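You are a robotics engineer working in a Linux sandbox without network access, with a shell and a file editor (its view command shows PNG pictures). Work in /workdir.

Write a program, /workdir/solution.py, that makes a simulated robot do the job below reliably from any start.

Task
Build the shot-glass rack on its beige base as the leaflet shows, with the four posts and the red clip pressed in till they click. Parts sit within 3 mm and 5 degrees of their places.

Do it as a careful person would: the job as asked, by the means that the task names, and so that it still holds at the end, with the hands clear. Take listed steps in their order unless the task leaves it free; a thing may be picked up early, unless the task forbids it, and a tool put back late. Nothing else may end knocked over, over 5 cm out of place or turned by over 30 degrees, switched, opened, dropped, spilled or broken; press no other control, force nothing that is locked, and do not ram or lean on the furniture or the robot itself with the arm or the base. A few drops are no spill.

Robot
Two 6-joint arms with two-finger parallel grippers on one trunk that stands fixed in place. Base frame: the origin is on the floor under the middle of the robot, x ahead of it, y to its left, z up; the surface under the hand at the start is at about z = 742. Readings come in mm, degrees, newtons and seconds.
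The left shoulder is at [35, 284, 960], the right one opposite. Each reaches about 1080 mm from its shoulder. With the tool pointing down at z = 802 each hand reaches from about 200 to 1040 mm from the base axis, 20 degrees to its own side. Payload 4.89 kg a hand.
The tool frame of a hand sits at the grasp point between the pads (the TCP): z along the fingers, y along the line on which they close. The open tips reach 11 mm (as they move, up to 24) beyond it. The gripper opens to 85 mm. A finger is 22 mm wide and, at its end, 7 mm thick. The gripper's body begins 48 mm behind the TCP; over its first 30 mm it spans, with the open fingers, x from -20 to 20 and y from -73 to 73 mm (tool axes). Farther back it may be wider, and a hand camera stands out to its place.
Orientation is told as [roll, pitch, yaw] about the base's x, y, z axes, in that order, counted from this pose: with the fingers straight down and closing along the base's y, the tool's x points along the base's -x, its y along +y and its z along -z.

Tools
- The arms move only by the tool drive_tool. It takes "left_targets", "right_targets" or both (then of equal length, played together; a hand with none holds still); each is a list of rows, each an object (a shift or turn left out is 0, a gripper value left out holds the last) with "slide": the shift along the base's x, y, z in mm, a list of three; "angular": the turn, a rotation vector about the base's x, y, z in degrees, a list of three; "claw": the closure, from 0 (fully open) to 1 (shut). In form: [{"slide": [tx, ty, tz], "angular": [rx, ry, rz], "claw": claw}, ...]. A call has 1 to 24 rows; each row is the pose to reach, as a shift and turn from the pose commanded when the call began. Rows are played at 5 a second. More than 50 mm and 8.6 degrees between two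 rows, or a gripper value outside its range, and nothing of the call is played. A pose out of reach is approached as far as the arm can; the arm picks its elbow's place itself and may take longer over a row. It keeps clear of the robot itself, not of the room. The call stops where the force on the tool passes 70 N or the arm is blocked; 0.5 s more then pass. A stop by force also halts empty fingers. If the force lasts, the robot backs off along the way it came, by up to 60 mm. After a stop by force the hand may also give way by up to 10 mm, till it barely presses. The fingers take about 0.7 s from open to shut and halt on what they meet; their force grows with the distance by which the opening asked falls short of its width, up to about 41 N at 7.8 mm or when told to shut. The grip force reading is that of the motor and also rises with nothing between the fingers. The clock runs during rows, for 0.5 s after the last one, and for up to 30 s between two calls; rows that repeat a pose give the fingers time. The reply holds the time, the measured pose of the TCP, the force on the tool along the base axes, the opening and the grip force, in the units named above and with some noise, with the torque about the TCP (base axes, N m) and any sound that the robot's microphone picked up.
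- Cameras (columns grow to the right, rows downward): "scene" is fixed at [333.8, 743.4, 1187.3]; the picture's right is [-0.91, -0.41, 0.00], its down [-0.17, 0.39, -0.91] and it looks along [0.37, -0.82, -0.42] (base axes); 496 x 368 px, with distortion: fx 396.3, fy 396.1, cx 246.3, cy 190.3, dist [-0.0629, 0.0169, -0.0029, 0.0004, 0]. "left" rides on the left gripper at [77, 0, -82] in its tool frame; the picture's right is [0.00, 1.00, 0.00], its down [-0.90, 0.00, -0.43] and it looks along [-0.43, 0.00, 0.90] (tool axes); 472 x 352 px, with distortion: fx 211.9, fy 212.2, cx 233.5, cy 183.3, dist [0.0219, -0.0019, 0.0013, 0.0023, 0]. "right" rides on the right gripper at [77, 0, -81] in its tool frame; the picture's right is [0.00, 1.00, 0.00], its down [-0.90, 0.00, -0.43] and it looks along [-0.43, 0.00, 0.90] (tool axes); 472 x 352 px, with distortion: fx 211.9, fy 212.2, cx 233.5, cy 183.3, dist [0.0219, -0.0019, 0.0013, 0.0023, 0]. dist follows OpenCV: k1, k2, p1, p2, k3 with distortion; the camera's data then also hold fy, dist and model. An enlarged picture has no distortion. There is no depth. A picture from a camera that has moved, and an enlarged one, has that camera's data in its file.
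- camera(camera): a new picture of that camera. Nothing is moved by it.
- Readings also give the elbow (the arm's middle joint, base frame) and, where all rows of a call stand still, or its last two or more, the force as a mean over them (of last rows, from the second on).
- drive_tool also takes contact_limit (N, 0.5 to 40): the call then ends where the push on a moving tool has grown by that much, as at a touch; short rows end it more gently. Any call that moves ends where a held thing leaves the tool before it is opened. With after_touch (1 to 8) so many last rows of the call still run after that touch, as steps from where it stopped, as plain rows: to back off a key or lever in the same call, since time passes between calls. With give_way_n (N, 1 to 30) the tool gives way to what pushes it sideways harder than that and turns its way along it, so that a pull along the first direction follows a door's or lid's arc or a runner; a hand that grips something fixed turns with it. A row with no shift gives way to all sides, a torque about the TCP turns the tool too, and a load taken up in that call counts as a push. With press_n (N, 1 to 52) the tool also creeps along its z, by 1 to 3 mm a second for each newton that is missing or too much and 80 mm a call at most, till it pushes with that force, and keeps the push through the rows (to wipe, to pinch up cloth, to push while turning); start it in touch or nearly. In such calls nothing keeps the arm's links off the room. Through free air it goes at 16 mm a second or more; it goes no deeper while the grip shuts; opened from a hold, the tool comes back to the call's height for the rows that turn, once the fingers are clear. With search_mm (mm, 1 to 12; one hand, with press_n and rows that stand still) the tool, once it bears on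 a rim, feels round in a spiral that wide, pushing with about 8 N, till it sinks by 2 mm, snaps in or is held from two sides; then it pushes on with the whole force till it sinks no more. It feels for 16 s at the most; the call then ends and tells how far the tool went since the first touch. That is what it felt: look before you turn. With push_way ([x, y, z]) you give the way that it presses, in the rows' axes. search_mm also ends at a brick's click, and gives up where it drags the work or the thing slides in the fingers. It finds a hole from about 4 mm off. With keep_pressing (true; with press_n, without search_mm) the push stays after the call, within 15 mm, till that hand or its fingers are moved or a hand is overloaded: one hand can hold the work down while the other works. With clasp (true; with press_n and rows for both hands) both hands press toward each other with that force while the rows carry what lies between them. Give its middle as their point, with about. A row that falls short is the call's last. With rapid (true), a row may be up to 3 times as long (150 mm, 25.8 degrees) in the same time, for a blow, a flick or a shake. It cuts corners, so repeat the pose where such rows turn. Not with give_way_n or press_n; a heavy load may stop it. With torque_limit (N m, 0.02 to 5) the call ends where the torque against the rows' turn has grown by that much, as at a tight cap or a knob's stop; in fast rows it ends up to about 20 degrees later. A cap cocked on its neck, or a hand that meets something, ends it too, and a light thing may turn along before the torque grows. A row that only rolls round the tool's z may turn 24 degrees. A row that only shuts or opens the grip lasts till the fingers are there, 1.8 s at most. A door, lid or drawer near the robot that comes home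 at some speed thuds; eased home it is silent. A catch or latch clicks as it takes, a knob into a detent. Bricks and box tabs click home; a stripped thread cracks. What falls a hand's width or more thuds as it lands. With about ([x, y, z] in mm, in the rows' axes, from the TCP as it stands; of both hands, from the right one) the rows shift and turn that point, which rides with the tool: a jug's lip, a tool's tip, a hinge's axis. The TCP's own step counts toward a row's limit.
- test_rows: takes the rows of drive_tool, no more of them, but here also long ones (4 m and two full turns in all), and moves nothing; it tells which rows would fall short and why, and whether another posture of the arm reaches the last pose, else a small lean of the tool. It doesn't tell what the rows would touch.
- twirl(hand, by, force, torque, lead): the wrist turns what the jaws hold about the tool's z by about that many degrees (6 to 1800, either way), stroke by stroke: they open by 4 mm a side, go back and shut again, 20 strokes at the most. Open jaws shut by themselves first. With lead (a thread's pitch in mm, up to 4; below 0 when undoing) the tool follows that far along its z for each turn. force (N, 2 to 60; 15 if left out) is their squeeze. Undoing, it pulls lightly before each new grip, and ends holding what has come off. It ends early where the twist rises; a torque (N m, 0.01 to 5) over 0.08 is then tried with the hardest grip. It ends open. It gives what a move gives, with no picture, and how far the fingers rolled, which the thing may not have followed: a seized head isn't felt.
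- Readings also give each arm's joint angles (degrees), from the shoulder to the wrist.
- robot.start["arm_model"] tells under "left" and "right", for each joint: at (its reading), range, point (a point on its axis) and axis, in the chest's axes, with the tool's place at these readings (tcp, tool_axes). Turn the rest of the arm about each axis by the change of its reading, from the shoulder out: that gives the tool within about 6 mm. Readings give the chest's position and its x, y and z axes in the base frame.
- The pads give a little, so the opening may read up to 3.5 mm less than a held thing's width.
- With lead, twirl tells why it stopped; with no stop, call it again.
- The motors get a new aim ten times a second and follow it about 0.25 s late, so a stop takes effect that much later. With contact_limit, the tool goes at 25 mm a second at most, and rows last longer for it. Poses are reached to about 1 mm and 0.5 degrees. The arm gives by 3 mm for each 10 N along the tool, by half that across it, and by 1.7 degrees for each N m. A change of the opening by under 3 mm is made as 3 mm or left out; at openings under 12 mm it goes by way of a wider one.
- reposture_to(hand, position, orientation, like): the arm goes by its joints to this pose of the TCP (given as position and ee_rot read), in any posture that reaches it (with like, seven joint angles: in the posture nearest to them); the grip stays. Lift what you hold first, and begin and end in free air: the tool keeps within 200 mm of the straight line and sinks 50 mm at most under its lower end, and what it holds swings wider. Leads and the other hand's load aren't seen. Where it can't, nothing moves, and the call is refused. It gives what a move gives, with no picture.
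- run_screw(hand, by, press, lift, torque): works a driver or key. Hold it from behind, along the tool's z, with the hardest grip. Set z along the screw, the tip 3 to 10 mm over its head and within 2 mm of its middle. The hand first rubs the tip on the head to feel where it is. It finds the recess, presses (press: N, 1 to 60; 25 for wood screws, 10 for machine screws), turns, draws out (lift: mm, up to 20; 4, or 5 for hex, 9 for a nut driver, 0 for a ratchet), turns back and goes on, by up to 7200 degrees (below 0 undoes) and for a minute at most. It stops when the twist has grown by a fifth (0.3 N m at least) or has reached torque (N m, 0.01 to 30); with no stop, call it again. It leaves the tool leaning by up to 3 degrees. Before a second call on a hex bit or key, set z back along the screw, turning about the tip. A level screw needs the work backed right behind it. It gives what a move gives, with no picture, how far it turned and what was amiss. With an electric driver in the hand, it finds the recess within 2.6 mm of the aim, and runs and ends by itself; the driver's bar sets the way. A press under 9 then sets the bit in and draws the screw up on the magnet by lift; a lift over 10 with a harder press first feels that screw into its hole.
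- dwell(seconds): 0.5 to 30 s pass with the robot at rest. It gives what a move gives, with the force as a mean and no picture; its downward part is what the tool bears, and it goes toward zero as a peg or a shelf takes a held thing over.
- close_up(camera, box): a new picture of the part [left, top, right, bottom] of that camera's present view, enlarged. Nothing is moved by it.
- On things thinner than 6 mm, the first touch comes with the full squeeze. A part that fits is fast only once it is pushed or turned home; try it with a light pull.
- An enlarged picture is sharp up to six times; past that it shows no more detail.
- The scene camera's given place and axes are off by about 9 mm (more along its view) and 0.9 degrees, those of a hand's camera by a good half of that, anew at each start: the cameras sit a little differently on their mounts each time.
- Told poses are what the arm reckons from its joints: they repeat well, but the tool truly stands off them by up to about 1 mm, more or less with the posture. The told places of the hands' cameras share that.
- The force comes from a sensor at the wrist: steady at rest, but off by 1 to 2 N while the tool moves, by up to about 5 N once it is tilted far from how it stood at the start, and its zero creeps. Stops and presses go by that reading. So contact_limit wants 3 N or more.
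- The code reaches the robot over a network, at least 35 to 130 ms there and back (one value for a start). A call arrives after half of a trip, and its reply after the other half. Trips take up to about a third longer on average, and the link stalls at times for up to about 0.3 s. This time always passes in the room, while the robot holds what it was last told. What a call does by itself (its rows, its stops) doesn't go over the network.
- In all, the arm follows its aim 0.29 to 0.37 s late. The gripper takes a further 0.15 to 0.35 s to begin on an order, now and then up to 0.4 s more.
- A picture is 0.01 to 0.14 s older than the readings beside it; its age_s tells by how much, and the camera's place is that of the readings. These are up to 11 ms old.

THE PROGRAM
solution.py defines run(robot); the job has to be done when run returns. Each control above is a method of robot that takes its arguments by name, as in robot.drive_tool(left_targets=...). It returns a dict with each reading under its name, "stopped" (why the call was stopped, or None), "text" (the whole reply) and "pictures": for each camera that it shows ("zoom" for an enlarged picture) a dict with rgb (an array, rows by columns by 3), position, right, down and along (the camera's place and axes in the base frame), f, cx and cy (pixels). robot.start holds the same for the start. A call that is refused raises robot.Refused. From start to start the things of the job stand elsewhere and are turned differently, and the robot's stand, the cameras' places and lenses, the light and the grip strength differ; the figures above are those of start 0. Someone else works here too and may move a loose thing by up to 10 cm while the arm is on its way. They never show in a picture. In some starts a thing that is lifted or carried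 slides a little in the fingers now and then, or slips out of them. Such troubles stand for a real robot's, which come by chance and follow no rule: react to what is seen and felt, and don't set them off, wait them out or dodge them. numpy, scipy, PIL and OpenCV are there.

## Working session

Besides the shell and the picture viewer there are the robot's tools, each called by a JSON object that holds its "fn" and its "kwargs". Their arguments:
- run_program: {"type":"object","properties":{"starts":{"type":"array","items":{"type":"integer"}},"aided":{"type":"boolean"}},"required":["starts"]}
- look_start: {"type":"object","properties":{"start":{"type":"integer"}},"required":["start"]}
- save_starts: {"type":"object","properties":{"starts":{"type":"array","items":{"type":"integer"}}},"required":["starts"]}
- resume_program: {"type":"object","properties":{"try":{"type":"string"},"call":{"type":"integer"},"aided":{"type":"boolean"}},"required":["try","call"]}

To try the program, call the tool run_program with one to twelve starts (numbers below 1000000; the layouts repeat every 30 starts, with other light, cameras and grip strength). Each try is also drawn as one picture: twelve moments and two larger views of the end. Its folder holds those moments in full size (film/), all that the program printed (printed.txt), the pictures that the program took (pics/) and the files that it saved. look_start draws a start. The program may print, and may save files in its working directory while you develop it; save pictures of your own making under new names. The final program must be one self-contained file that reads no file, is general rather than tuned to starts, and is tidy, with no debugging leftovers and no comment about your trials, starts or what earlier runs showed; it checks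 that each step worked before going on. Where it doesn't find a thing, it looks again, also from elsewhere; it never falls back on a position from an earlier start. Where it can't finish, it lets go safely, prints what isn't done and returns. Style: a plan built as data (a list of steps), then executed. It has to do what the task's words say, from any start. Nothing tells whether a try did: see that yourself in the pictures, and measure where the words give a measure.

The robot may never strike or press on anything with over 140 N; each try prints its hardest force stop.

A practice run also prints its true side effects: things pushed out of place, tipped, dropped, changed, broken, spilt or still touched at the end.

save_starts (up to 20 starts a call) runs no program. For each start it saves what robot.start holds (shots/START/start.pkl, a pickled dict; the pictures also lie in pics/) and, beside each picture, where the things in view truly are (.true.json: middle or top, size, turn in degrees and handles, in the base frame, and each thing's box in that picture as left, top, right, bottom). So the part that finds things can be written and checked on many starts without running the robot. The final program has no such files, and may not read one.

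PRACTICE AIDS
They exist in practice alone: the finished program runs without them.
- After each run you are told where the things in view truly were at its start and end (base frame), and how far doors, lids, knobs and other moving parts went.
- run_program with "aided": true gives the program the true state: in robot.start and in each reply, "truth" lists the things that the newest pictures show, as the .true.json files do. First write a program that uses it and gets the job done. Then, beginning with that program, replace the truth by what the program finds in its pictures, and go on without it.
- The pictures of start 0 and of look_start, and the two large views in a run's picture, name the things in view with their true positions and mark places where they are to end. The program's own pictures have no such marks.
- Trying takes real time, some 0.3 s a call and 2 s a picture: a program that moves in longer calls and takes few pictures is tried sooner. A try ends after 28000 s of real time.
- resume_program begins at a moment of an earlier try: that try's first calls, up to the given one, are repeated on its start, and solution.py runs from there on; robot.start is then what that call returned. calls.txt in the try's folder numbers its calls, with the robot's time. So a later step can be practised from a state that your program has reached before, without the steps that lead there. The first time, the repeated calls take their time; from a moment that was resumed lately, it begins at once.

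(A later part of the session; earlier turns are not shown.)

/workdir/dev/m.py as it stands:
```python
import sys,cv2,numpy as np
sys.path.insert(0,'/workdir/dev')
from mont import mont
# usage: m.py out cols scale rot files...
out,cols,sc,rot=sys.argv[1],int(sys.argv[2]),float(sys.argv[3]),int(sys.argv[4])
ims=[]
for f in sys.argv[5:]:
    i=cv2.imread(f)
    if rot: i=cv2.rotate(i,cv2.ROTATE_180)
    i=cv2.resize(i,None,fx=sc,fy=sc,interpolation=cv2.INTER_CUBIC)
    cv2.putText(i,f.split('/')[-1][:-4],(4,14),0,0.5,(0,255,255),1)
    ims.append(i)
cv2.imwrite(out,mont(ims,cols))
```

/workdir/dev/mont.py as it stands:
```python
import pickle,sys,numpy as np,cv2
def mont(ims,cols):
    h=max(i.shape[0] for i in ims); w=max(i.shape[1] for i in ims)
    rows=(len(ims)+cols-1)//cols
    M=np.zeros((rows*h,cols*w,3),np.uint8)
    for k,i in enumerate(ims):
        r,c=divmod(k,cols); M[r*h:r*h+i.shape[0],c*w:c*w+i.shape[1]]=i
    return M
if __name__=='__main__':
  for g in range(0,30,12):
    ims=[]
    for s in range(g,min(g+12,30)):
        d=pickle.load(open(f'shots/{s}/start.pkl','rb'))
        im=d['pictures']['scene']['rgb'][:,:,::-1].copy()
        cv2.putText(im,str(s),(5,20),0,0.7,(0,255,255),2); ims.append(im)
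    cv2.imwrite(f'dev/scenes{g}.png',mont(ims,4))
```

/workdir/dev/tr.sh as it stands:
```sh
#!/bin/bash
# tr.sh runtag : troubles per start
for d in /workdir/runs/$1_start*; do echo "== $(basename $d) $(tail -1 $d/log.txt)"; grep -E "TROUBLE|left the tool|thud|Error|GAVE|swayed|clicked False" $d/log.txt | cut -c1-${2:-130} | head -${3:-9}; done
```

{"fn": "run_program", "kwargs": {"starts": [8,12,14,16,17,19,3,4], "aided": true}}

```text
start 8: the program ran to its end; ended at 957 s after 546 calls; force stops 0; side effects: none; picture: runs/013_start8/film.png
truly, at the start (base frame, mm): glass rack base middle [573.0, 78.0, 762.0], turned -87.0 degrees; long divider middle [519.0, -109.0, 771.0], turned 4.0 degrees; long divider middle [523.0, -176.0, 771.0], turned 4.0 degrees; long divider middle [529.0, -278.0, 771.0], turned 4.0 degrees; short divider middle [521.0, -143.0, 771.0], turned 4.0 degrees; short divider middle [525.0, -210.0, 771.0], turned 4.0 degrees; short divider middle [527.0, -244.0, 771.0], turned 4.0 degrees; short divider middle [532.0, -312.0, 771.0], turned 4.0 degrees; long rail middle [562.0, 249.0, 749.0], turned 1.0 degrees; short rail middle [592.0, 313.0, 749.0], turned 2.0 degrees; long rail middle [673.0, 365.0, 749.0], turned -1.0 degrees; short rail middle [761.0, 457.0, 749.0], turned 175.0 degrees; corner post middle [743.0, 200.0, 783.0], turned -90.0 degrees; corner post middle [743.0, 150.0, 783.0], turned -90.0 degrees; corner post middle [735.0, -78.0, 751.0], turned 116.0 degrees; corner post middle [753.0, 253.0, 751.0], turned -14.0 degrees
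truly, at the end (base frame, mm): glass rack base middle [572.0, 77.0, 762.0], turned -87.0 degrees; long divider middle [530.0, 76.0, 773.0], turned 93.0 degrees; long divider middle [618.0, 80.0, 772.0], turned 93.0 degrees; long divider middle [574.0, 78.0, 772.0], turned 93.0 degrees; short divider middle [578.0, 12.0, 773.0], turned 3.0 degrees; short divider middle [571.0, 144.0, 773.0], turned 3.0 degrees; short divider middle [573.0, 100.0, 773.0], turned 3.0 degrees; short divider middle [576.0, 56.0, 773.0], turned 3.0 degrees; long rail middle [670.0, 83.0, 832.0], turned -87.0 degrees; short rail middle [582.0, -39.0, 831.0], turned 3.0 degrees; long rail middle [480.0, 72.0, 832.0], turned -87.0 degrees; short rail middle [568.0, 195.0, 831.0], turned 3.0 degrees; corner post middle [473.0, 189.0, 807.0], turned 65.0 degrees; corner post middle [663.0, 200.0, 807.0], turned -86.0 degrees; corner post middle [676.0, -34.0, 807.0], turned -116.0 degrees; corner post middle [486.0, -44.0, 807.0], turned -23.0 degrees

start 12: the program ran to its end; ended at 921 s after 520 calls; force stops 0; side effects: none; picture: runs/013_start12/film.png
truly, at the start (base frame, mm): glass rack base middle [551.0, 98.0, 762.0], turned -96.0 degrees; long divider middle [536.0, -111.0, 771.0], turned 16.0 degrees; long divider middle [555.0, -176.0, 771.0], turned 16.0 degrees; long divider middle [584.0, -274.0, 771.0], turned 16.0 degrees; short divider middle [546.0, -144.0, 771.0], turned 16.0 degrees; short divider middle [565.0, -209.0, 771.0], turned 16.0 degrees; short divider middle [574.0, -242.0, 771.0], turned 16.0 degrees; short divider middle [594.0, -307.0, 771.0], turned 16.0 degrees; long rail middle [606.0, 273.0, 749.0], turned -1.0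 degrees; short rail middle [578.0, 327.0, 749.0], turned 0.0 degrees; long rail middle [609.0, 368.0, 749.0], turned 0.0 degrees; short rail middle [668.0, 439.0, 749.0], turned -178.0 degrees; corner post middle [789.0, 320.0, 751.0], turned -72.0 degrees; corner post middle [734.0, 159.0, 783.0], turned -87.0 degrees; corner post middle [736.0, 109.0, 783.0], turned -87.0 degrees; corner post middle [739.0, 60.0, 783.0], turned -87.0 degrees
truly, at the end (base frame, mm): glass rack base middle [550.0, 100.0, 762.0], turned -97.0 degrees; long divider middle [597.0, 95.0, 772.0], turned 83.0 degrees; long divider middle [553.0, 100.0, 772.0], turned 83.0 degrees; long divider middle [509.0, 105.0, 772.0], turned 84.0 degrees; short divider middle [556.0, 122.0, 773.0], turned -7.0 degrees; short divider middle [551.0, 78.0, 773.0], turned -7.0 degrees; short divider middle [561.0, 165.0, 773.0], turned -7.0 degrees; short divider middle [546.0, 34.0, 773.0], turned -7.0 degrees; long rail middle [648.0, 89.0, 832.0], turned -97.0 degrees; short rail middle [540.0, -16.0, 831.0], turned -7.0 degrees; long rail middle [458.0, 111.0, 832.0], turned -97.0 degrees; short rail middle [567.0, 216.0, 831.0], turned 173.0 degrees; corner post middle [634.0, -28.0, 807.0], turned 3.0 degrees; corner post middle [472.0, 227.0, 807.0], turned 54.0 degrees; corner post middle [445.0, -6.0, 807.0], turned -156.0 degrees; corner post middle [661.0, 205.0, 807.0], turned -97.0 degrees

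start 14: the program ran to its end; ended at 907 s after 499 calls; force stops 0; side effects: none; picture: runs/013_start14/film.png
truly, at the start (base frame, mm): glass rack base middle [551.0, 144.0, 762.0], turned -102.0 degrees; long divider middle [568.0, -71.0, 771.0], turned -1.0 degrees; long divider middle [567.0, -139.0, 771.0], turned -1.0 degrees; long divider middle [565.0, -241.0, 771.0], turned -1.0 degrees; short divider middle [568.0, -105.0, 771.0], turned -1.0 degrees; short divider middle [566.0, -173.0, 771.0], turned -1.0 degrees; short divider middle [566.0, -207.0, 771.0], turned -1.0 degrees; short divider middle [565.0, -275.0, 771.0], turned -1.0 degrees; long rail middle [615.0, 321.0, 749.0], turned 0.0 degrees; short rail middle [600.0, 373.0, 749.0], turned 3.0 degrees; long rail middle [542.0, 421.0, 749.0], turned -3.0 degrees; short rail middle [567.0, 484.0, 749.0], turned -6.0 degrees; corner post middle [799.0, 377.0, 750.0], turned 70.0 degrees; corner post middle [743.0, 200.0, 783.0], turned -90.0 degrees; corner post middle [753.0, 284.0, 751.0], turned -17.0 degrees; corner post middle [716.0, -155.0, 751.0], turned -79.0 degrees
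truly, at the end (base frame, mm): glass rack base middle [552.0, 144.0, 762.0], turned -102.0 degrees; long divider middle [512.0, 152.0, 772.0], turned -102.0 degrees; long divider middle [598.0, 134.0, 772.0], turned 78.0 degrees; long divider middle [555.0, 143.0, 772.0], turned 78.0 degrees; short divider middle [559.0, 164.0, 773.0], turned -12.0 degrees; short divider middle [551.0, 121.0, 773.0], turned -12.0 degrees; short divider middle [568.0, 208.0, 773.0], turned -11.0 degrees; short divider middle [542.0, 78.0, 773.0], turned -11.0 degrees; long rail middle [461.0, 162.0, 832.0], turned -102.0 degrees; short rail middle [579.0, 258.0, 831.0], turned -11.0 degrees; long rail middle [648.0, 124.0, 832.0], turned -102.0 degrees; short rail middle [531.0, 28.0, 831.0], turned -12.0 degrees; corner post middle [438.0, 47.0, 807.0], turned -12.0 degrees; corner post middle [485.0, 277.0, 807.0], turned 48.0 degrees; corner post middle [624.0, 9.0, 807.0], turned 26.0 degrees; corner post middle [671.0, 238.0, 807.0], turned -101.0 degrees

start 16: the program ran to its end; ended at 851 s after 494 calls; force stops 0; side effects: none; picture: runs/013_start16/film.png
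truly, at the start (base frame, mm): glass rack base middle [572.0, 130.0, 762.0], turned -97.0 degrees; long divider middle [502.0, -98.0, 771.0], turned 35.0 degrees; long divider middle [541.0, -154.0, 771.0], turned 35.0 degrees; long divider middle [601.0, -237.0, 771.0], turned 35.0 degrees; short divider middle [522.0, -126.0, 771.0], turned 35.0 degrees; short divider middle [561.0, -181.0, 771.0], turned 35.0 degrees; short divider middle [581.0, -209.0, 771.0], turned 35.0 degrees; short divider middle [620.0, -264.0, 771.0], turned 35.0 degrees; long rail middle [632.0, 318.0, 749.0], turned -1.0 degrees; short rail middle [617.0, 366.0, 749.0], turned 3.0 degrees; long rail middle [658.0, 427.0, 749.0], turned 175.0 degrees; short rail middle [605.0, 477.0, 749.0], turned 0.0 degrees; corner post middle [782.0, 358.0, 751.0], turned 67.0 degrees; corner post middle [744.0, 21.0, 751.0], turned 96.0 degrees; corner post middle [738.0, 168.0, 783.0], turned -96.0 degrees; corner post middle [733.0, 118.0, 783.0], turned -96.0 degrees
truly, at the end (base frame, mm): glass rack base middle [571.0, 130.0, 762.0], turned -97.0 degrees; long divider middle [574.0, 129.0, 772.0], turned 83.0 degrees; long divider middle [617.0, 124.0, 772.0], turned 83.0 degrees; long divider middle [530.0, 135.0, 772.0], turned 83.0 degrees; short divider middle [576.0, 151.0, 773.0], turned -7.0 degrees; short divider middle [571.0, 108.0, 773.0], turned -7.0 degrees; short divider middle [582.0, 195.0, 773.0], turned -7.0 degrees; short divider middle [566.0, 64.0, 773.0], turned -7.0 degrees; long rail middle [669.0, 117.0, 832.0], turned -97.0 degrees; short rail middle [559.0, 13.0, 831.0], turned -7.0 degrees; long rail middle [479.0, 141.0, 832.0], turned 83.0 degrees; short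 rail middle [589.0, 245.0, 831.0], turned -7.0 degrees; corner post middle [465.0, 25.0, 807.0], turned -18.0 degrees; corner post middle [653.0, 1.0, 807.0], turned 109.0 degrees; corner post middle [495.0, 258.0, 807.0], turned 53.0 degrees; corner post middle [683.0, 234.0, 807.0], turned -98.0 degrees

start 17: the program ran to its end; ended at 1514 s after 799 calls; force stops 0; side effects: none; picture: runs/013_start17/film.png
truly, at the start (base frame, mm): glass rack base middle [571.0, 157.0, 762.0], turned 180.0 degrees; long divider middle [511.0, -57.0, 771.0], turned 6.0 degrees; long divider middle [518.0, -124.0, 771.0], turned 6.0 degrees; long divider middle [529.0, -226.0, 771.0], turned 6.0 degrees; short divider middle [514.0, -91.0, 771.0], turned 6.0 degrees; short divider middle [522.0, -158.0, 771.0], turned 6.0 degrees; short divider middle [525.0, -192.0, 771.0], turned 6.0 degrees; short divider middle [532.0, -260.0, 771.0], turned 6.0 degrees; long rail middle [569.0, 322.0, 749.0], turned 1.0 degrees; short rail middle [584.0, 379.0, 749.0], turned 4.0 degrees; long rail middle [615.0, 425.0, 749.0], turned 0.0 degrees; short rail middle [468.0, 466.0, 749.0], turned -1.0 degrees; corner post middle [666.0, 8.0, 751.0], turned 54.0 degrees; corner post middle [737.0, 71.0, 751.0], turned -179.0 degrees; corner post middle [569.0, 13.0, 751.0], turned -40.0 degrees; corner post middle [747.0, -4.0, 751.0], turned -123.0 degrees
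truly, at the end (base frame, mm): glass rack base middle [573.0, 157.0, 762.0], turned 179.0 degrees; long divider middle [573.0, 198.0, 772.0], turned -1.0 degrees; long divider middle [572.0, 110.0, 772.0], turned -1.0 degrees; long divider middle [572.0, 154.0, 773.0], turned -1.0 degrees; short divider middle [551.0, 154.0, 773.0], turned -91.0 degrees; short divider middle [507.0, 155.0, 773.0], turned -91.0 degrees; short divider middle [638.0, 153.0, 773.0], turned 89.0 degrees; short divider middle [595.0, 154.0, 773.0], turned 89.0 degrees; long rail middle [571.0, 58.0, 832.0], turned -1.0 degrees; short rail middle [690.0, 152.0, 831.0], turned -91.0 degrees; long rail middle [574.0, 249.0, 832.0], turned 179.0 degrees; short rail middle [455.0, 155.0, 831.0], turned -91.0 degrees; corner post middle [688.0, 58.0, 807.0], turned -133.0 degrees; corner post middle [454.0, 61.0, 807.0], turned -58.0 degrees; corner post middle [457.0, 251.0, 807.0], turned 85.0 degrees; corner post middle [691.0, 248.0, 807.0], turned -74.0 degrees

start 19: the program ran to its end; ended at 1108 s after 633 calls; force stops 0; side effects: none; picture: runs/013_start19/film.png
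truly, at the start (base frame, mm): glass rack base middle [527.0, -28.0, 762.0], turned 1.0 degrees; long divider middle [516.0, -255.0, 771.0], turned 3.0 degrees; long divider middle [520.0, -323.0, 771.0], turned 3.0 degrees; long divider middle [525.0, -425.0, 771.0], turned 3.0 degrees; short divider middle [518.0, -289.0, 771.0], turned 3.0 degrees; short divider middle [521.0, -357.0, 771.0], turned 3.0 degrees; short divider middle [523.0, -391.0, 771.0], turned 3.0 degrees; short divider middle [527.0, -459.0, 771.0], turned 3.0 degrees; long rail middle [627.0, 118.0, 749.0], turned 2.0 degrees; short rail middle [559.0, 175.0, 749.0], turned -7.0 degrees; long rail middle [560.0, 229.0, 749.0], turned 0.0 degrees; short rail middle [660.0, 279.0, 749.0], turned -6.0 degrees; corner post middle [694.0, -120.0, 751.0], turned 52.0 degrees; corner post middle [736.0, -185.0, 751.0], turned 132.0 degrees; corner post middle [620.0, -181.0, 751.0], turned 178.0 degrees; corner post middle [528.0, -188.0, 751.0], turned -152.0 degrees
truly, at the end (base frame, mm): glass rack base middle [528.0, -27.0, 762.0], turned 1.0 degrees; long divider middle [528.0, -24.0, 772.0], turned 1.0 degrees; long divider middle [527.0, 20.0, 772.0], turned 1.0 degrees; long divider middle [529.0, -68.0, 772.0], turned 1.0 degrees; short divider middle [506.0, -25.0, 773.0], turned 91.0 degrees; short divider middle [550.0, -23.0, 773.0], turned 91.0 degrees; short divider middle [462.0, -26.0, 773.0], turned 91.0 degrees; short divider middle [594.0, -23.0, 773.0], turned 91.0 degrees; long rail middle [530.0, -120.0, 832.0], turned -179.0 degrees; short rail middle [645.0, -22.0, 831.0], turned -89.0 degrees; long rail middle [526.0, 71.0, 832.0], turned 1.0 degrees; short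 rail middle [410.0, -27.0, 831.0], turned -89.0 degrees; corner post middle [642.0, 73.0, 807.0], turned -21.0 degrees; corner post middle [647.0, -116.0, 807.0], turned -118.0 degrees; corner post middle [408.0, 68.0, 807.0], turned 31.0 degrees; corner post middle [413.0, -122.0, 807.0], turned 179.0 degrees

start 3: the program ran to its end; ended at 802 s after 460 calls; force stops 0; side effects: none; picture: runs/013_start3/film.png
truly, at the start (base frame, mm): glass rack base middle [565.0, 3.0, 762.0], turned -85.0 degrees; long divider middle [502.0, -236.0, 771.0], turned 35.0 degrees; long divider middle [540.0, -292.0, 771.0], turned 35.0 degrees; long divider middle [598.0, -376.0, 771.0], turned 35.0 degrees; short divider middle [521.0, -264.0, 771.0], turned 35.0 degrees; short divider middle [560.0, -320.0, 771.0], turned 35.0 degrees; short divider middle [579.0, -348.0, 771.0], turned 35.0 degrees; short divider middle [618.0, -404.0, 771.0], turned 35.0 degrees; long rail middle [565.0, 173.0, 749.0], turned 179.0 degrees; short rail middle [605.0, 223.0, 749.0], turned 0.0 degrees; long rail middle [579.0, 267.0, 749.0], turned 2.0 degrees; short rail middle [576.0, 328.0, 749.0], turned -6.0 degrees; corner post middle [733.0, 214.0, 751.0], turned -100.0 degrees; corner post middle [749.0, 54.0, 783.0], turned -94.0 degrees; corner post middle [745.0, 4.0, 783.0], turned -94.0 degrees; corner post middle [744.0, -86.0, 751.0], turned 170.0 degrees
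truly, at the end (base frame, mm): glass rack base middle [567.0, 5.0, 762.0], turned -85.0 degrees; long divider middle [570.0, 6.0, 772.0], turned 95.0 degrees; long divider middle [614.0, 9.0, 772.0], turned 95.0 degrees; long divider middle [526.0, 2.0, 772.0], turned 95.0 degrees; short divider middle [569.0, 28.0, 773.0], turned 4.0 degrees; short divider middle [572.0, -16.0, 773.0], turned 4.0 degrees; short divider middle [564.0, 72.0, 773.0], turned 5.0 degrees; short divider middle [576.0, -60.0, 773.0], turned 5.0 degrees; long rail middle [475.0, -2.0, 832.0], turned 95.0 degrees; short rail middle [560.0, 123.0, 831.0], turned 5.0 degrees; long rail middle [665.0, 13.0, 832.0], turned -85.0 degrees; short rail middle [580.0, -112.0, 831.0], turned 5.0 degrees; corner post middle [485.0, -119.0, 807.0], turned -27.0 degrees; corner post middle [466.0, 115.0, 807.0], turned 65.0 degrees; corner post middle [655.0, 130.0, 807.0], turned -87.0 degrees; corner post middle [674.0, -103.0, 807.0], turned 153.0 degrees

start 4: the program ran to its end; ended at 1257 s after 715 calls; force stops 0; side effects: none; picture: runs/013_start4/film.png
truly, at the start (base frame, mm): glass rack base middle [593.0, 102.0, 762.0], turned 17.0 degrees; long divider middle [692.0, -136.0, 771.0], turned 21.0 degrees; long divider middle [716.0, -200.0, 771.0], turned 21.0 degrees; long divider middle [752.0, -295.0, 771.0], turned 21.0 degrees; short divider middle [704.0, -168.0, 771.0], turned 21.0 degrees; short divider middle [728.0, -232.0, 771.0], turned 21.0 degrees; short divider middle [740.0, -264.0, 771.0], turned 21.0 degrees; short divider middle [764.0, -327.0, 771.0], turned 21.0 degrees; long rail middle [715.0, 271.0, 749.0], turned 0.0 degrees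; short rail middle [653.0, 318.0, 749.0], turned 3.0 degrees; long rail middle [682.0, 382.0, 749.0], turned 0.0 degrees; short rail middle [705.0, 435.0, 749.0], turned 179.0 degrees; corner post middle [792.0, 208.0, 751.0], turned 85.0 degrees; corner post middle [854.0, 165.0, 783.0], turned -89.0 degrees; corner post middle [855.0, 115.0, 783.0], turned -89.0 degrees; corner post middle [788.0, 100.0, 751.0], turned 73.0 degrees
truly, at the end (base frame, mm): glass rack base middle [592.0, 96.0, 762.0], turned 14.0 degrees; long divider middle [592.0, 99.0, 772.0], turned 14.0 degrees; long divider middle [581.0, 142.0, 772.0], turned 14.0 degrees; long divider middle [603.0, 57.0, 772.0], turned 14.0 degrees; short divider middle [571.0, 94.0, 773.0], turned -76.0 degrees; short divider middle [613.0, 105.0, 773.0], turned 104.0 degrees; short divider middle [528.0, 83.0, 773.0], turned 104.0 degrees; short divider middle [656.0, 116.0, 773.0], turned 104.0 degrees; long rail middle [615.0, 7.0, 832.0], turned 14.0 degrees; short rail middle [706.0, 128.0, 831.0], turned -76.0 degrees; long rail middle [569.0, 192.0, 832.0], turned 14.0 degrees; short rail middle [478.0, 71.0, 831.0], turned 104.0 degrees; corner post middle [728.0, 35.0, 807.0], turned 76.0 degrees; corner post middle [501.0, -21.0, 807.0], turned -136.0 degrees; corner post middle [455.0, 163.0, 807.0], turned 46.0 degrees; corner post middle [682.0, 220.0, 807.0], turned 134.0 degrees
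```

```bash
cd /workdir && mkdir -p backup && cp -r src backup/src_013 && dev/tr.sh 013 170 14
```

```text
== 013_start12   921 #520 end; real 1217.67 cpu 124.05
  233 #135     R {}  gap 0.00 F [-0.4, 0.4, -0.5] z 872.60 stopped in row 3 (right hand): the held thing left the tool; the commanded pose is now the measured one
  233 #135 TROUBLE the short divider slipped out of the jaws
  385 #219     R {}  gap 0.00 F [0.1, 0.3, -0.3] z 871.60 stopped in row 3 (right hand): the held thing left the tool; the commanded pose is now the measured one
  385 #219 TROUBLE the short divider slipped out of the jaws
  543 #302 swayed [-0.  -0.6 -2.5 -0.1 -0.   0.1]
  561 #316 TROUBLE a hand fell short of its goal
  610 #343 TROUBLE a hand fell short of its goal
  654 #369 TROUBLE a hand fell short of its goal
  698 #395 TROUBLE a hand fell short of its goal
  766 #432 TROUBLE a hand fell short of its goal
== 013_start14   907 #499 end; real 1218.64 cpu 137.17
  393 #231 TROUBLE a hand fell short of its goal
  446 #258 TROUBLE a hand fell short of its goal
  515 #295 TROUBLE a hand fell short of its goal
  608 #335 TROUBLE a hand fell short of its goal
  679 #372 TROUBLE a hand fell short of its goal
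  770 #422 TROUBLE the jaws did not close on the short rail
== 013_start16   850 #494 end; real 1117.86 cpu 93.32
  385 #234 TROUBLE a hand fell short of its goal
  433 #261 TROUBLE a hand fell short of its goal
  477 #287 TROUBLE a hand fell short of its goal
  542 #324 TROUBLE a hand fell short of its goal
  562 #333 TROUBLE the jaws did not close on the post
  693 #404 TROUBLE a hand fell short of its goal
  799 #464 swayed [-0.3  0.  -0.1  0.2 -0.1 -0.1]
  836 #486 swayed [-0.9  0.4 -0.1  0.   0.4 -0.2]
== 013_start17  1514 #799 end; real 1957.65 cpu 376.39
  391 #233 TROUBLE a hand fell short of its goal
  417 #242 TROUBLE the jaws did not close on the post
  550 #312 TROUBLE a hand fell short of its goal
  620 #350 TROUBLE a hand fell short of its goal
  696 #387 TROUBLE a hand fell short of its goal
  719 #394 TROUBLE the fingers met something on their way to the post
  806 #434 TROUBLE the fingers met something on their way to the post
  891 #474 TROUBLE the fingers met something on their way to the post
  977 #514 TROUBLE the fingers met something on their way to the post
 1057 #554 TROUBLE the fingers met something on their way to the post
 1142 #594 TROUBLE the fingers met something on their way to the post
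 1222 #634 TROUBLE the fingers met something on their way to the post
 1352 #705 TROUBLE a hand fell short of its goal
== 013_start19  1108 #633 end; real 1479.25 cpu 224.51
  366 #229 TROUBLE a hand fell short of its goal
  436 #267 TROUBLE a hand fell short of its goal
  503 #304 TROUBLE a hand fell short of its goal
  571 #342 TROUBLE a hand fell short of its goal
  589 #349 TROUBLE the fingers met something on their way to the post
  670 #389 TROUBLE the fingers met something on their way to the post
  748 #429 TROUBLE the fingers met something on their way to the post
  827 #469 TROUBLE the fingers met something on their way to the post
  950 #540 TROUBLE a hand fell short of its goal
 1059 #603 swayed [-0.6  0.5 -0.5  0.5 -0.1 -0.3]
 1094 #625 swayed [ 0.3  0.3  0.2  0.1 -0.2 -0.2]
== 013_start3   802 #460 end; real 1078.29 cpu 89.88
  207 #122 swayed [  0.2  -0.5 -15.5   0.    0.1   0.2]
  252 #150 swayed [ -0.6  -0.4 -20.3   0.   -0.1  -0.4]
  299 #178 swayed [ 0.4 -0.6 -0.1 -0.   0.3 -0.2]
  384 #231 TROUBLE a hand fell short of its goal
  438 #259 TROUBLE a hand fell short of its goal
  486 #285 TROUBLE a hand fell short of its goal
  563 #323 TROUBLE a hand fell short of its goal
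  651 #371 TROUBLE a hand fell short of its goal
  788 #452 swayed [-0.  -0.6  0.3  0.  -0.1  0. ]
== 013_start4  1257 #715 end; real 1722.43 cpu 320.70
  368 #230 TROUBLE a hand fell short of its goal
  411 #257 TROUBLE a hand fell short of its goal
  454 #283 TROUBLE a hand fell short of its goal
  463 #288 TROUBLE the post is not where it was
  612 #356 TROUBLE a hand fell short of its goal
  674 #394 TROUBLE a hand fell short of its goal
  722 #422 TROUBLE the fingers met something on their way to the long rail
  798 #462 TROUBLE the fingers met something on their way to the long rail
  861 #496 TROUBLE no long rail is found that the hands can take to its seat
  931 #532 TROUBLE the fingers met something on their way to the long rail
 1004 #572 TROUBLE the fingers met something on their way to the long rail
 1076 #612 TROUBLE the fingers met something on their way to the long rail
 1170 #663 swayed [-0.9  0.2 -1.9 -0.1 -0.7  0.1]
 1207 #685 swayed [-0.3 -0.3  0.4  0.1  0.2 -0.1]
== 013_start8   956 #546 end; real 1335.28 cpu 144.77
  263 #157     R {}  gap 0.00 F [-0.3, 0.4, -0.8] z 871.60 stopped in row 3 (right hand): the held thing left the tool; the commanded pose is now the measured one
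  263 #157 TROUBLE the short divider slipped out of the jaws
  440 #249 TROUBLE the fingers met something on their way to the clip
  536 #294 swayed [-0.5  0.2 -2.4  0.1  0.3  0.2]
  548 #303 TROUBLE a hand fell short of its goal
  596 #331 TROUBLE a hand fell short of its goal
  640 #357 TROUBLE a hand fell short of its goal
  703 #394 TROUBLE a hand fell short of its goal
  767 #432 TROUBLE a hand fell short of its goal
  837 #474 swayed [-0.  -0.9 -2.6 -1.   0.1  0.1]
  882 #504 swayed [-0.5  0.1 -4.  -0.1  1.  -0.2]
  892 #510 swayed [-0.6 -0.  -4.   0.1  0.9 -0.1]
  942 #538 swayed [-0.1 -0.4 -0.1 -0.   0.9 -0.1]
```

```bash
cd /workdir && awk '$2>="#215" && $2<="#262"' runs/013_start16/log.txt | grep -E " #2[1-6][0-9] " | cut -c1-260; sed -n '225,236p' runs/013_start16/calls.txt | cut -c1-300
```

```text
  368 #220   fit052 rack_views base q 0.79 [ 0.5  0.1  0.   0.  -0.  -0. ]
  368 #220   fit053 rack_views base q 0.87 [-0.5  0.2  0.   0.1  0.   0.1]
  368 #220   fit054 measure_load clip q 0.69 [-0.4  0.  -1.4  0.1  2.1 -0. ]
  369 #223   fit055 rack_views base q 0.85 [-0.1 -0.2  0.  -0.  -0.   0. ]
  369 #223   fit056 rack_views base q 0.86 [-0.5  0.4 -0.   0.1  0.   0.1]
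  369 #223   fit057 measure_load clip q 0.72 [-0.6 -0.3  0.1  0.   0.   0.1]
  373 #225     L {'contact_limit': 6}  gap 5.90 F [0.8, -0.1, 1.4] z 809.70 stopped in row 6 (left hand): touch
  373 #225 left [ 0.2  0.4 -1.9 -0.3  0.  -0.4]
  376 #229   fit058 rack_views base q 0.84 [0.1 0.2 0.  0.  0.  0. ]
  376 #229   fit059 rack_views base q 0.84 [-0.6  0.2 -0.   0.1  0.   0.1]
  376 #229   fit060 seated_part clip q 0.70 [ 0.  -0.1 -1.4 -0.2 -0.3 -0. ]
  376 #229 seated 0.70 1.47 [ 0.1 -0.   1.4  0.2 -0.3  0. ]
  378 #230     L {} 1.00 gap 0.00 F [0.8, -0.3, -0.3] z 859.00 
  380 #232     L {'contact_limit': 5}  gap 0.00 F [0.2, -0.7, 2.1] z 825.00 stopped in row 5 (left hand): touch
  384 #233     L {'press_n': 30}  gap 0.00 F [-3.2, 2.6, 28.3] z 823.30 heard: snap
  384 #233 clicked True [-0.3  0.1  0.4 -0.3  0.5 -0. ]
  385 #234 TROUBLE a hand fell short of its goal
  385 #234   route post [781.7 358.7 751.1] 0.72 7.2 left0 w20 open32 > right0
  385 #234   route post [744.2  21.2 751.1] 0.66 6.5 right0 w20 open32 > left0
  385 #234 pick post 
  398 #240   fit061 pick post q 0.82 [-0.2  0.  -0.  -0.  -0.   0. ]
  403 #242     L {'contact_limit': 5}  gap 31.90 F [0.4, -0.3, 0.1] z 804.20 
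  405 #243     L {} 1.00 gap 19.60 F [0.5, -0.4, 0.7] z 804.30 
  406 #244 place  post
  417 #250   fit062 rack_views base q 0.76 [-0.4  0.6  0.   0.   0.   0.1]
  417 #250   fit063 rack_views base q 0.84 [-0.6 -0.3 -0.3  0.1  0.1  0. ]
  417 #250   fit064 measure_load post q 0.63 [-0.8  0.4  0.6 -0.1  0.3  0. ]
  421 #252     L {'contact_limit': 6}  gap 19.60 F [0.5, -0.4, 0.4] z 830.00 stopped in row 6 (left hand): touch
  421 #252 left [ 0.2 -0.2 -1.7 -0.2  0.  -0.2]
  424 #256   fit065 rack_views base q 0.79 [ 0.   0.  -0.  -0.  -0.  -0.1]
  424 #256   fit066 rack_views base q 0.84 [-0.6 -0.4 -0.4  0.   0.1  0. ]
  424 #256   fit067 seated_part post q 0.65 [-0.1 -0.3 -1.7 -0.   0.1  0. ]
  424 #256 seated 0.65 1.74 [-0.  -0.3  1.7  0.   0.1 -0. ]
  426 #257     L {} 1.00 gap 0.00 F [0.7, 0.2, -0.4] z 879.50 
  428 #259     L {'contact_limit': 5}  gap 0.00 F [0.9, 0.0, 0.7] z 867.80 stopped in row 5 (left hand): touch
  432 #260     L {'press_n': 30}  gap 0.00 F [-2.9, 2.4, 28.4] z 866.30 heard: snap
  432 #260 clicked True [-1.6  0.6  1.2 -0.2  0.4  0. ]
  433 #261 TROUBLE a hand fell short of its goal
  433 #261   route post [781.7 358.7 751.1] 0.72 6.8 left0 w20 open32 > right15
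  433 #261   route post [744.2  21.2 751.1] 0.66 6.7 right0 w20 open32 > left0
  433 #261 pick post 
225 372.9 s drive_tool
226 374.3 s drive_tool
227 375.6 s drive_tool
228 375.7 s close_up
229 375.8 s close_up
230 377.7 s drive_tool
231 378.9 s drive_tool
232 380.4 s drive_tool
233 383.6 s drive_tool
234 385.0 s drive_tool
235 391.5 s drive_tool
236 392.6 s drive_tool
```

```bash
cd /workdir && cat > dev/lg.sh <<'E'
#!/bin/bash
# lg.sh run_start from to [width]
awk -v a=$2 -v b=$3 '{n=substr($2,2)+0; if(n>=a && n<=b) print}' /workdir/runs/$1/log.txt | grep -v "rack_views base q 0.[6-9]" | cut -c1-${4:-200}
E
chmod +x dev/lg.sh; echo 14; dev/lg.sh 013_start14 414 422; echo 16; dev/lg.sh 013_start16 324 333; echo 17; dev/lg.sh 013_start17 233 242;  dev/lg.sh 013_start17 387 474 330; echo 19; dev/lg.sh 013_start19 342 390 330
```

```text
14
  752 #414   fit105 seated_part long rail q 0.77 [-0.1  0.  -0.   0.   0.   0.2]
  752 #414 seated 0.77 0.48 [ 0.1  0.   0.  -0.   0.  -0.2]
  752 #414 pick short rail 
  764 #419   fit106 pick short rail q 0.95 [-0.6 -0.2 -0.  -0.  -0.  -0. ]
  768 #421     L {'contact_limit': 5}  gap 33.60 F [-0.1, -0.9, 0.8] z 766.80 
  770 #422     L {} 1.00 gap 0.00 F [-0.2, -1.0, 0.8] z 766.80 
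  770 #422 TROUBLE the jaws did not close on the short rail
16
  542 #324 TROUBLE a hand fell short of its goal
  542 #324   route post [744.2  21.2 751.1] 0.66 6.3 right0 w20 open32 > left0
  542 #324 pick post 
  556 #330   fit083 pick post q 0.70 [ 0.6 -0.8  0.   0.   0.   0. ]
  560 #332     R {'contact_limit': 5}  gap 31.90 F [0.4, 0.3, 0.6] z 766.10 
  562 #333     R {} 1.00 gap 0.00 F [-0.1, 0.2, 0.6] z 766.10 
  562 #333 TROUBLE the jaws did not close on the post
17
  391 #233 TROUBLE a hand fell short of its goal
  391 #233   route post [569.8  12.4 750.8] 0.87 6.1 right0 w20 open32 > left0
  391 #233   route post [736.2  71.1 750.8] 0.82 25.6 right12 w20 open32 > left0
  391 #233   route post [747.3  -3.9 750.8] 0.76 6.1 right0 w20 open32 > left0
  391 #233   route post [666.5   6.5 750.8] 0.75 7.0 right0 w20 open32 > left0
  391 #233 pick post 
  411 #239   fit061 pick post q 0.75 [ 0.4  0.5  0.  -0.   0.   0.4]
  416 #241     R {'contact_limit': 5}  gap 32.10 F [-0.5, 0.5, -0.1] z 765.20 
  417 #242     R {} 1.00 gap 0.00 F [0.0, 0.3, -0.3] z 765.20 
  417 #242 TROUBLE the jaws did not close on the post
  696 #387 TROUBLE a hand fell short of its goal
  696 #387   route post [737.2  70.7 750.8] 0.74 29.1 right10 w20 open32 > left0
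  696 #387 pick post 
  714 #392   fit086 pick post q 0.77 [ 0.1  0.1  0.  -0.  -0.   0. ]
  719 #394     R {'contact_limit': 5}  gap 31.20 F [-0.1, 0.6, 0.9] z 778.80 stopped in row 12 (right hand): touch
  719 #394 TROUBLE the fingers met something on their way to the post
  730 #400 survey post
  741 #420 find_lost
  786 #428 lost post False [737.2  70.7 750.8] 0.74 [-0.  1. -0.] [([737.0, 71.0, 751.0], 90, -179.0)]
  786 #428 base [571.  153.3 741.1] 0.56 dhol 84 (521 -160); llea 40 (893 118); lrai 72 (615 424); lrai 69 (569 322); ppos 68 (737 71); phol 73 (742 175); psta 67 (725 -585); srai 76 (584 378); srai 70 (468 466);
  786 #428   route post [736.6  71.  750.8] 0.68 28.4 right10 w20 open32 > left0
  786 #428 pick post 
  802 #432   fit087 pick post q 0.74 [-0.5  0.3  0.   0.  -0.   0. ]
  806 #434     R {'contact_limit': 5}  gap 31.60 F [-0.2, 0.3, 0.5] z 778.50 stopped in row 11 (right hand): touch
  806 #434 TROUBLE the fingers met something on their way to the post
  817 #440 survey post
  828 #460 find_lost
  872 #468 lost post False [736.6  71.  750.8] 0.68 [ 0.  1. -0.] [([737.0, 71.0, 751.0], 90, -179.0)]
  872 #468 base [572.4 153.7 740.8] 0.67 dhol 84 (521 -159); llea 45 (892 118); lrai 70 (616 424); lrai 65 (570 322); ppos 77 (736 71); phol 82 (743 176); psta 56 (676 605); srai 83 (584 379); srai 69 (468 466);
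  872 #468   route post [736.2  71.2 750.8] 0.77 26.2 right10 w20 open32 > left0
  872 #468 pick post 
  887 #472   fit088 pick post q 0.74 [-0.8  0.5  0.   0.  -0.  -0.1]
  891 #474     R {'contact_limit': 5}  gap 32.10 F [0.3, 0.8, 0.5] z 778.30 stopped in row 11 (right hand): touch
  891 #474 TROUBLE the fingers met something on their way to the post
19
  571 #342 TROUBLE a hand fell short of its goal
  571 #342   route post [ 694.9 -119.5  751.1] 0.82 21.5 right10 w20 open32 > left0
  571 #342 pick post 
  585 #347   fit082 pick post q 0.79 [ 0.1 -0.6  0.   0.   0.  -0.2]
  589 #349     R {'contact_limit': 5}  gap 31.40 F [-0.2, -0.8, 0.6] z 778.00 stopped in row 12 (right hand): touch
  589 #349 TROUBLE the fingers met something on their way to the post
  600 #355 survey post
  610 #375 find_lost
  656 #383 lost post False [ 694.9 -119.5  751.1] 0.82 [ 0.  1. -0.] [([689.0, -116.0, 752.0], 90, 142.0)]
  656 #383 base [527.6 -23.8 741.2] 0.67 dhol 83 (522 -356); llea 43 (896 -69); lrai 69 (561 229); lrai 68 (627 116); ppos 85 (689 -116); phol 81 (744 -25); psta 68 (674 405); srai 75 (560 174); srai 74 (661 279);
  656 #383   route post [ 689.2 -115.9  751.1] 0.85 9.4 right0 w20 open32 > left0
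  656 #383 pick post 
  666 #387   fit083 pick post q 0.67 [-0.3 -1.   0.   0.   0.  -0.1]
  670 #389     R {'contact_limit': 5}  gap 31.70 F [0.1, -0.9, 0.0] z 779.90 stopped in row 11 (right hand): touch
  670 #389 TROUBLE the fingers met something on their way to the post
```

```bash
cd /workdir && dev/lg.sh 013_start14 422 450 330 | grep -E "lost|base|route"; dev/lg.sh 013_start16 333 362 330| grep -E "lost|base|route"; echo 19;  dev/lg.sh 013_start19 389 520 330 | grep -E "lost |route|contact"; echo 4; dev/lg.sh 013_start4 283 288 330;  dev/lg.sh 013_start4 288 320 330 | grep -E "lost |route|base"; dev/lg.sh 013_start4 394 650 330 | grep -E "lost |route|contact|base|pick|gap"; echo 8; dev/lg.sh 013_start8 240 285 330
```

```text
  788 #446 find_lost
  585 #359 find_lost
19
  670 #389     R {'contact_limit': 5}  gap 31.70 F [0.1, -0.9, 0.0] z 779.90 stopped in row 11 (right hand): touch
  734 #423 lost post False [ 689.2 -115.9  751.1] 0.85 [ 0.  1. -0.] [([689.0, -116.0, 751.0], 90, 142.0)]
  734 #423   route post [ 690.  -115.8  751.1] 0.70 9.5 right0 w20 open32 > left0
  748 #429     R {'contact_limit': 5}  gap 32.30 F [-0.4, -0.8, -0.6] z 779.10 stopped in row 11 (right hand): touch
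  814 #463 lost post False [ 690.  -115.8  751.1] 0.70 [ 0.  1. -0.] [([689.0, -116.0, 751.0], 90, 142.0)]
  814 #463   route post [ 689.6 -115.2  751.1] 0.78 9.4 right0 w20 open32 > left0
  827 #469     R {'contact_limit': 5}  gap 32.30 F [0.0, -0.4, -0.9] z 776.10 stopped in row 12 (right hand): touch
  889 #503 lost post False [ 689.6 -115.2  751.1] 0.78 [ 0.  1. -0.] [([686.0, -113.0, 752.0], 90, 143.0)]
  889 #503   route post [ 686.2 -113.1  751.1] 0.80 8.3 right0 w20 open32 > left0
  902 #509     R {'contact_limit': 5}  gap 32.00 F [-0.6, -1.0, 0.1] z 766.10 
  920 #520     L {'contact_limit': 5}  gap 31.70 F [1.3, 1.4, -0.2] z 1001.50 
4
  454 #283 TROUBLE a hand fell short of its goal
  454 #283   route post [787.2 100.6 750.4] 0.81 6.4 left0 w20 open32 > right0
  454 #283   route post [792.9 208.4 750.4] 0.61 6.4 left0 w20 open32 > right0
  454 #283 pick post 
  463 #288   fit072 pick post q 0.08 [-26.9   2.8   0.   -0.    0.    0.1]
  463 #288 TROUBLE the post is not where it was
  526 #320 lost post False [792.9 208.4 750.4] 0.61 [-0.  1. -0.] []
  526 #320 base [590.1 106.8 740.5] 0.65 dhol 84 (728 -233); llea 31 (984 70); lrai 76 (715 271); lrai 59 (680 383); ppos 74 (747 131); ppos 70 (788 100); phol 70 (852 139); psta 66 (774 554); srai 78 (704 435); srai 60 (653 315);
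  526 #320   route post [747.2 130.9 750.4] 0.74 8.1 left0 w20 open32 > right0
  526 #320   route post [788.3  99.7 750.4] 0.70 11.5 left0 w20 open32 > right0
  674 #394   route long rail [715.  271.  748.4] 0.76 43.1 left24 w22 open33  left24
  674 #394 pick long rail 
  685 #399   fit089 pick long rail q 0.78 [-1.6  0.8 -0.   0.  -0.  -0.1]
  690 #401     L {'contact_limit': 5}  gap 31.90 F [1.0, 0.4, 0.8] z 766.20 
  691 #402     L {} 1.00 gap 22.00 F [0.7, 0.2, 0.8] z 766.30 
  706 #411     L {'contact_limit': 6}  gap 22.00 F [1.0, 0.1, 0.7] z 848.60 stopped in row 8 (left hand): touch
  708 #415   route long rail [715.  271.  748.4] 0.76 56.6 left10 w22 open33  left0
  708 #415 pick long rail 
  720 #420   fit096 pick long rail q 0.82 [ 0.3  0.5 -0.   0.  -0.   0. ]
  722 #422     L {'contact_limit': 5}  gap 34.10 F [0.6, 0.1, 0.7] z 803.50 stopped in row 5 (left hand): touch
  786 #456 lost long rail False [715.  271.  748.4] 0.76 [-0. -0.  1.] [([715.0, 271.0, 749.0], 0, 0.0)]
  786 #456 base [591.9 105.3 740.4] 0.54 dhol 88 (728 -233); llea 33 (994 67); lrai 57 (713 271); phol 80 (855 139); psta 48 (775 557); srai 68 (652 317); srai 65 (705 436);
  786 #456   route long rail [713.5 271.3 748.4] 0.57 56.4 left10 w22 open33  left0
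  786 #456 pick long rail 
  795 #460   fit097 pick long rail q 0.83 [-1.3  0.8 -0.   0.  -0.   0. ]
  798 #462     L {'contact_limit': 5}  gap 32.80 F [-0.1, 0.0, 0.7] z 802.40 stopped in row 5 (left hand): touch
  861 #496 lost long rail False [713.5 271.3 748.4] 0.57 [ 0. -0.  1.] [([715.0, 271.0, 749.0], 0, 0.0)]
  861 #496 base [590.6 105.2 740.4] 0.63 dhol 76 (728 -233); llea 33 (992 66); lrai 63 (715 269); phol 81 (854 140); psta 58 (774 556); srai 66 (652 317); srai 66 (705 436);
  861 #496   route long rail [715.  269.5 748.4] 0.63 None
  920 #526 lost long rail False [713.5 271.3 748.4] 0.57 [ 0. -0.  1.] [([715.0, 271.0, 749.0], 0, 0.0)]
  920 #526 base [591.1 103.8 740.4] 0.57 dhol 84 (728 -233); llea 29 (981 66); lrai 72 (715 271); phol 70 (852 139); psta 64 (775 554); srai 78 (704 435); srai 56 (652 316);
  920 #526   route long rail [715.  271.3 748.4] 0.72 48.6 left10 w22 open33  left0
  920 #526 pick long rail 
  928 #530   fit098 pick long rail q 0.81 [ 0.3  0.8 -0.  -0.  -0.  -0. ]
  931 #532     L {'contact_limit': 5}  gap 32.80 F [1.0, -1.0, 0.1] z 801.60 stopped in row 6 (left hand): touch
  993 #566 lost long rail False [715.  271.3 748.4] 0.72 [ 0. -0.  1.] [([715.0, 271.0, 749.0], 0, 0.0)]
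  993 #566 base [591.5 104.2 740.4] 0.52 dhol 87 (728 -233); llea 33 (994 68); lrai 59 (713 271); phol 81 (854 139); psta 52 (775 557); srai 68 (652 317); srai 66 (704 432);
  993 #566   route long rail [713.4 271.4 748.4] 0.59 45.0 left10 w22 open33  left0
  993 #566 pick long rail 
 1001 #570   fit099 pick long rail q 0.83 [-1.3  0.5 -0.   0.  -0.   0.1]
 1004 #572     L {'contact_limit': 5}  gap 32.80 F [0.3, -0.4, -0.6] z 799.10 stopped in row 7 (left hand): touch
 1064 #606 lost long rail False [713.4 271.4 748.4] 0.59 [ 0. -0.  1.] [([715.0, 271.0, 749.0], 0, 0.0)]
 1064 #606 base [590.4 102.5 740.4] 0.61 dhol 76 (728 -233); llea 40 (992 70); lrai 63 (715 270); phol 81 (854 140); psta 58 (774 556); srai 72 (651 317); srai 67 (705 436);
 1064 #606   route long rail [714.9 269.5 748.4] 0.63 38.9 left10 w22 open33  left0
 1064 #606 pick long rail 
 1072 #610   fit100 pick long rail q 0.84 [ 0.2 -1.1 -0.   0.   0.   0. ]
 1076 #612     L {'contact_limit': 5}  gap 33.70 F [0.6, -0.4, -0.3] z 785.00 stopped in row 10 (left hand): touch
 1138 #646 lost long rail False [714.9 269.5 748.4] 0.63 [0. 0. 1.] [([715.0, 271.0, 749.0], 0, 0.0)]
 1138 #646 base [591.4  98.4 740.4] 0.57 dhol 84 (728 -233); llea 39 (991 68); lrai 68 (715 271); phol 70 (852 139); psta 66 (775 554); srai 75 (704 435); srai 57 (653 316);
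 1138 #646   route long rail [714.9 270.9 748.4] 0.68 25.2 left10 w22 open33  left0
 1138 #646 pick long rail 
 1145 #650   fit101 pick long rail q 0.80 [ 0.1  0.4 -0.  -0.  -0.   0. ]
8
  414 #240     R {} 1.00 gap 36.80 F [0.7, -0.3, -0.2] z 768.70 
  415 #241 hand_over 
  425 #247   fit052 measure_load clip q 0.40 [  0.8  -0.6   3.    0.1 -30.8  -0.1]
  440 #249     L {'contact_limit': 5}  gap 16.00 F [-0.5, 1.8, 0.3] z 1010.10 stopped in row 11 (left hand): touch
  440 #249 TROUBLE the fingers met something on their way to the clip
  451 #254 survey clip
  461 #274 base [575.3  80.1 740.9] 0.60 dhol 84 (524 -210); llea 44 (893 70); lrai 73 (673 366); lrai 59 (561 250); ppos 78 (743 201); ppos 77 (743 151); ppos 76 (735 -77); ppos 59 (753 254); phol 69 (742 126); psta 40 (675 557); srai 78 (760 459); srai 71 (591 314);
  461 #274 hand_over 
  499 #280   fit053 measure_load clip q 0.45 [-2.7  0.6  1.   0.2 26.8 -0.1]
  511 #282     L {'contact_limit': 5}  gap 16.30 F [-0.3, -1.5, -1.4] z 993.30 
  513 #283     L {} 1.00 gap 6.40 F [-1.2, -1.0, 0.6] z 994.00 
  516 #285 place  clip
```

```bash
cd /workdir && grep -h "pick" runs/013_start4/log.txt | grep fit | tail -12; python3 dev/m.py /tmp/a.png 2 1 0 runs/013_start17/fits/086.jpg runs/013_start19/fits/082.jpg runs/013_start19/fits/083.jpg runs/013_start4/fits/$(grep "pick long rail q" runs/013_start4/log.txt | sed -n 2p | sed 's/.*fit\([0-9]*\).*/\1/').jpg
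```

```text
  463 #288   fit072 pick post q 0.08 [-26.9   2.8   0.   -0.    0.    0.1]
  537 #324   fit073 pick post q 0.75 [-1.4 -0.7  0.  -0.   0.   0. ]
  624 #362   fit081 pick post q 0.80 [-1.3 -1.   0.   0.   0.  -0.7]
  685 #399   fit089 pick long rail q 0.78 [-1.6  0.8 -0.   0.  -0.  -0.1]
  720 #420   fit096 pick long rail q 0.82 [ 0.3  0.5 -0.   0.  -0.   0. ]
  795 #460   fit097 pick long rail q 0.83 [-1.3  0.8 -0.   0.  -0.   0. ]
  928 #530   fit098 pick long rail q 0.81 [ 0.3  0.8 -0.  -0.  -0.  -0. ]
 1001 #570   fit099 pick long rail q 0.83 [-1.3  0.5 -0.   0.  -0.   0.1]
 1072 #610   fit100 pick long rail q 0.84 [ 0.2 -1.1 -0.   0.   0.   0. ]
 1145 #650   fit101 pick long rail q 0.80 [ 0.1  0.4 -0.  -0.  -0.   0. ]
 1183 #672   fit108 pick short rail q 0.90 [ 0.6 -1.6  0.   0.   0.   0.1]
 1220 #694   fit115 pick short rail q 0.90 [-1.   0.7  0.   0.   0.  -0.1]
```

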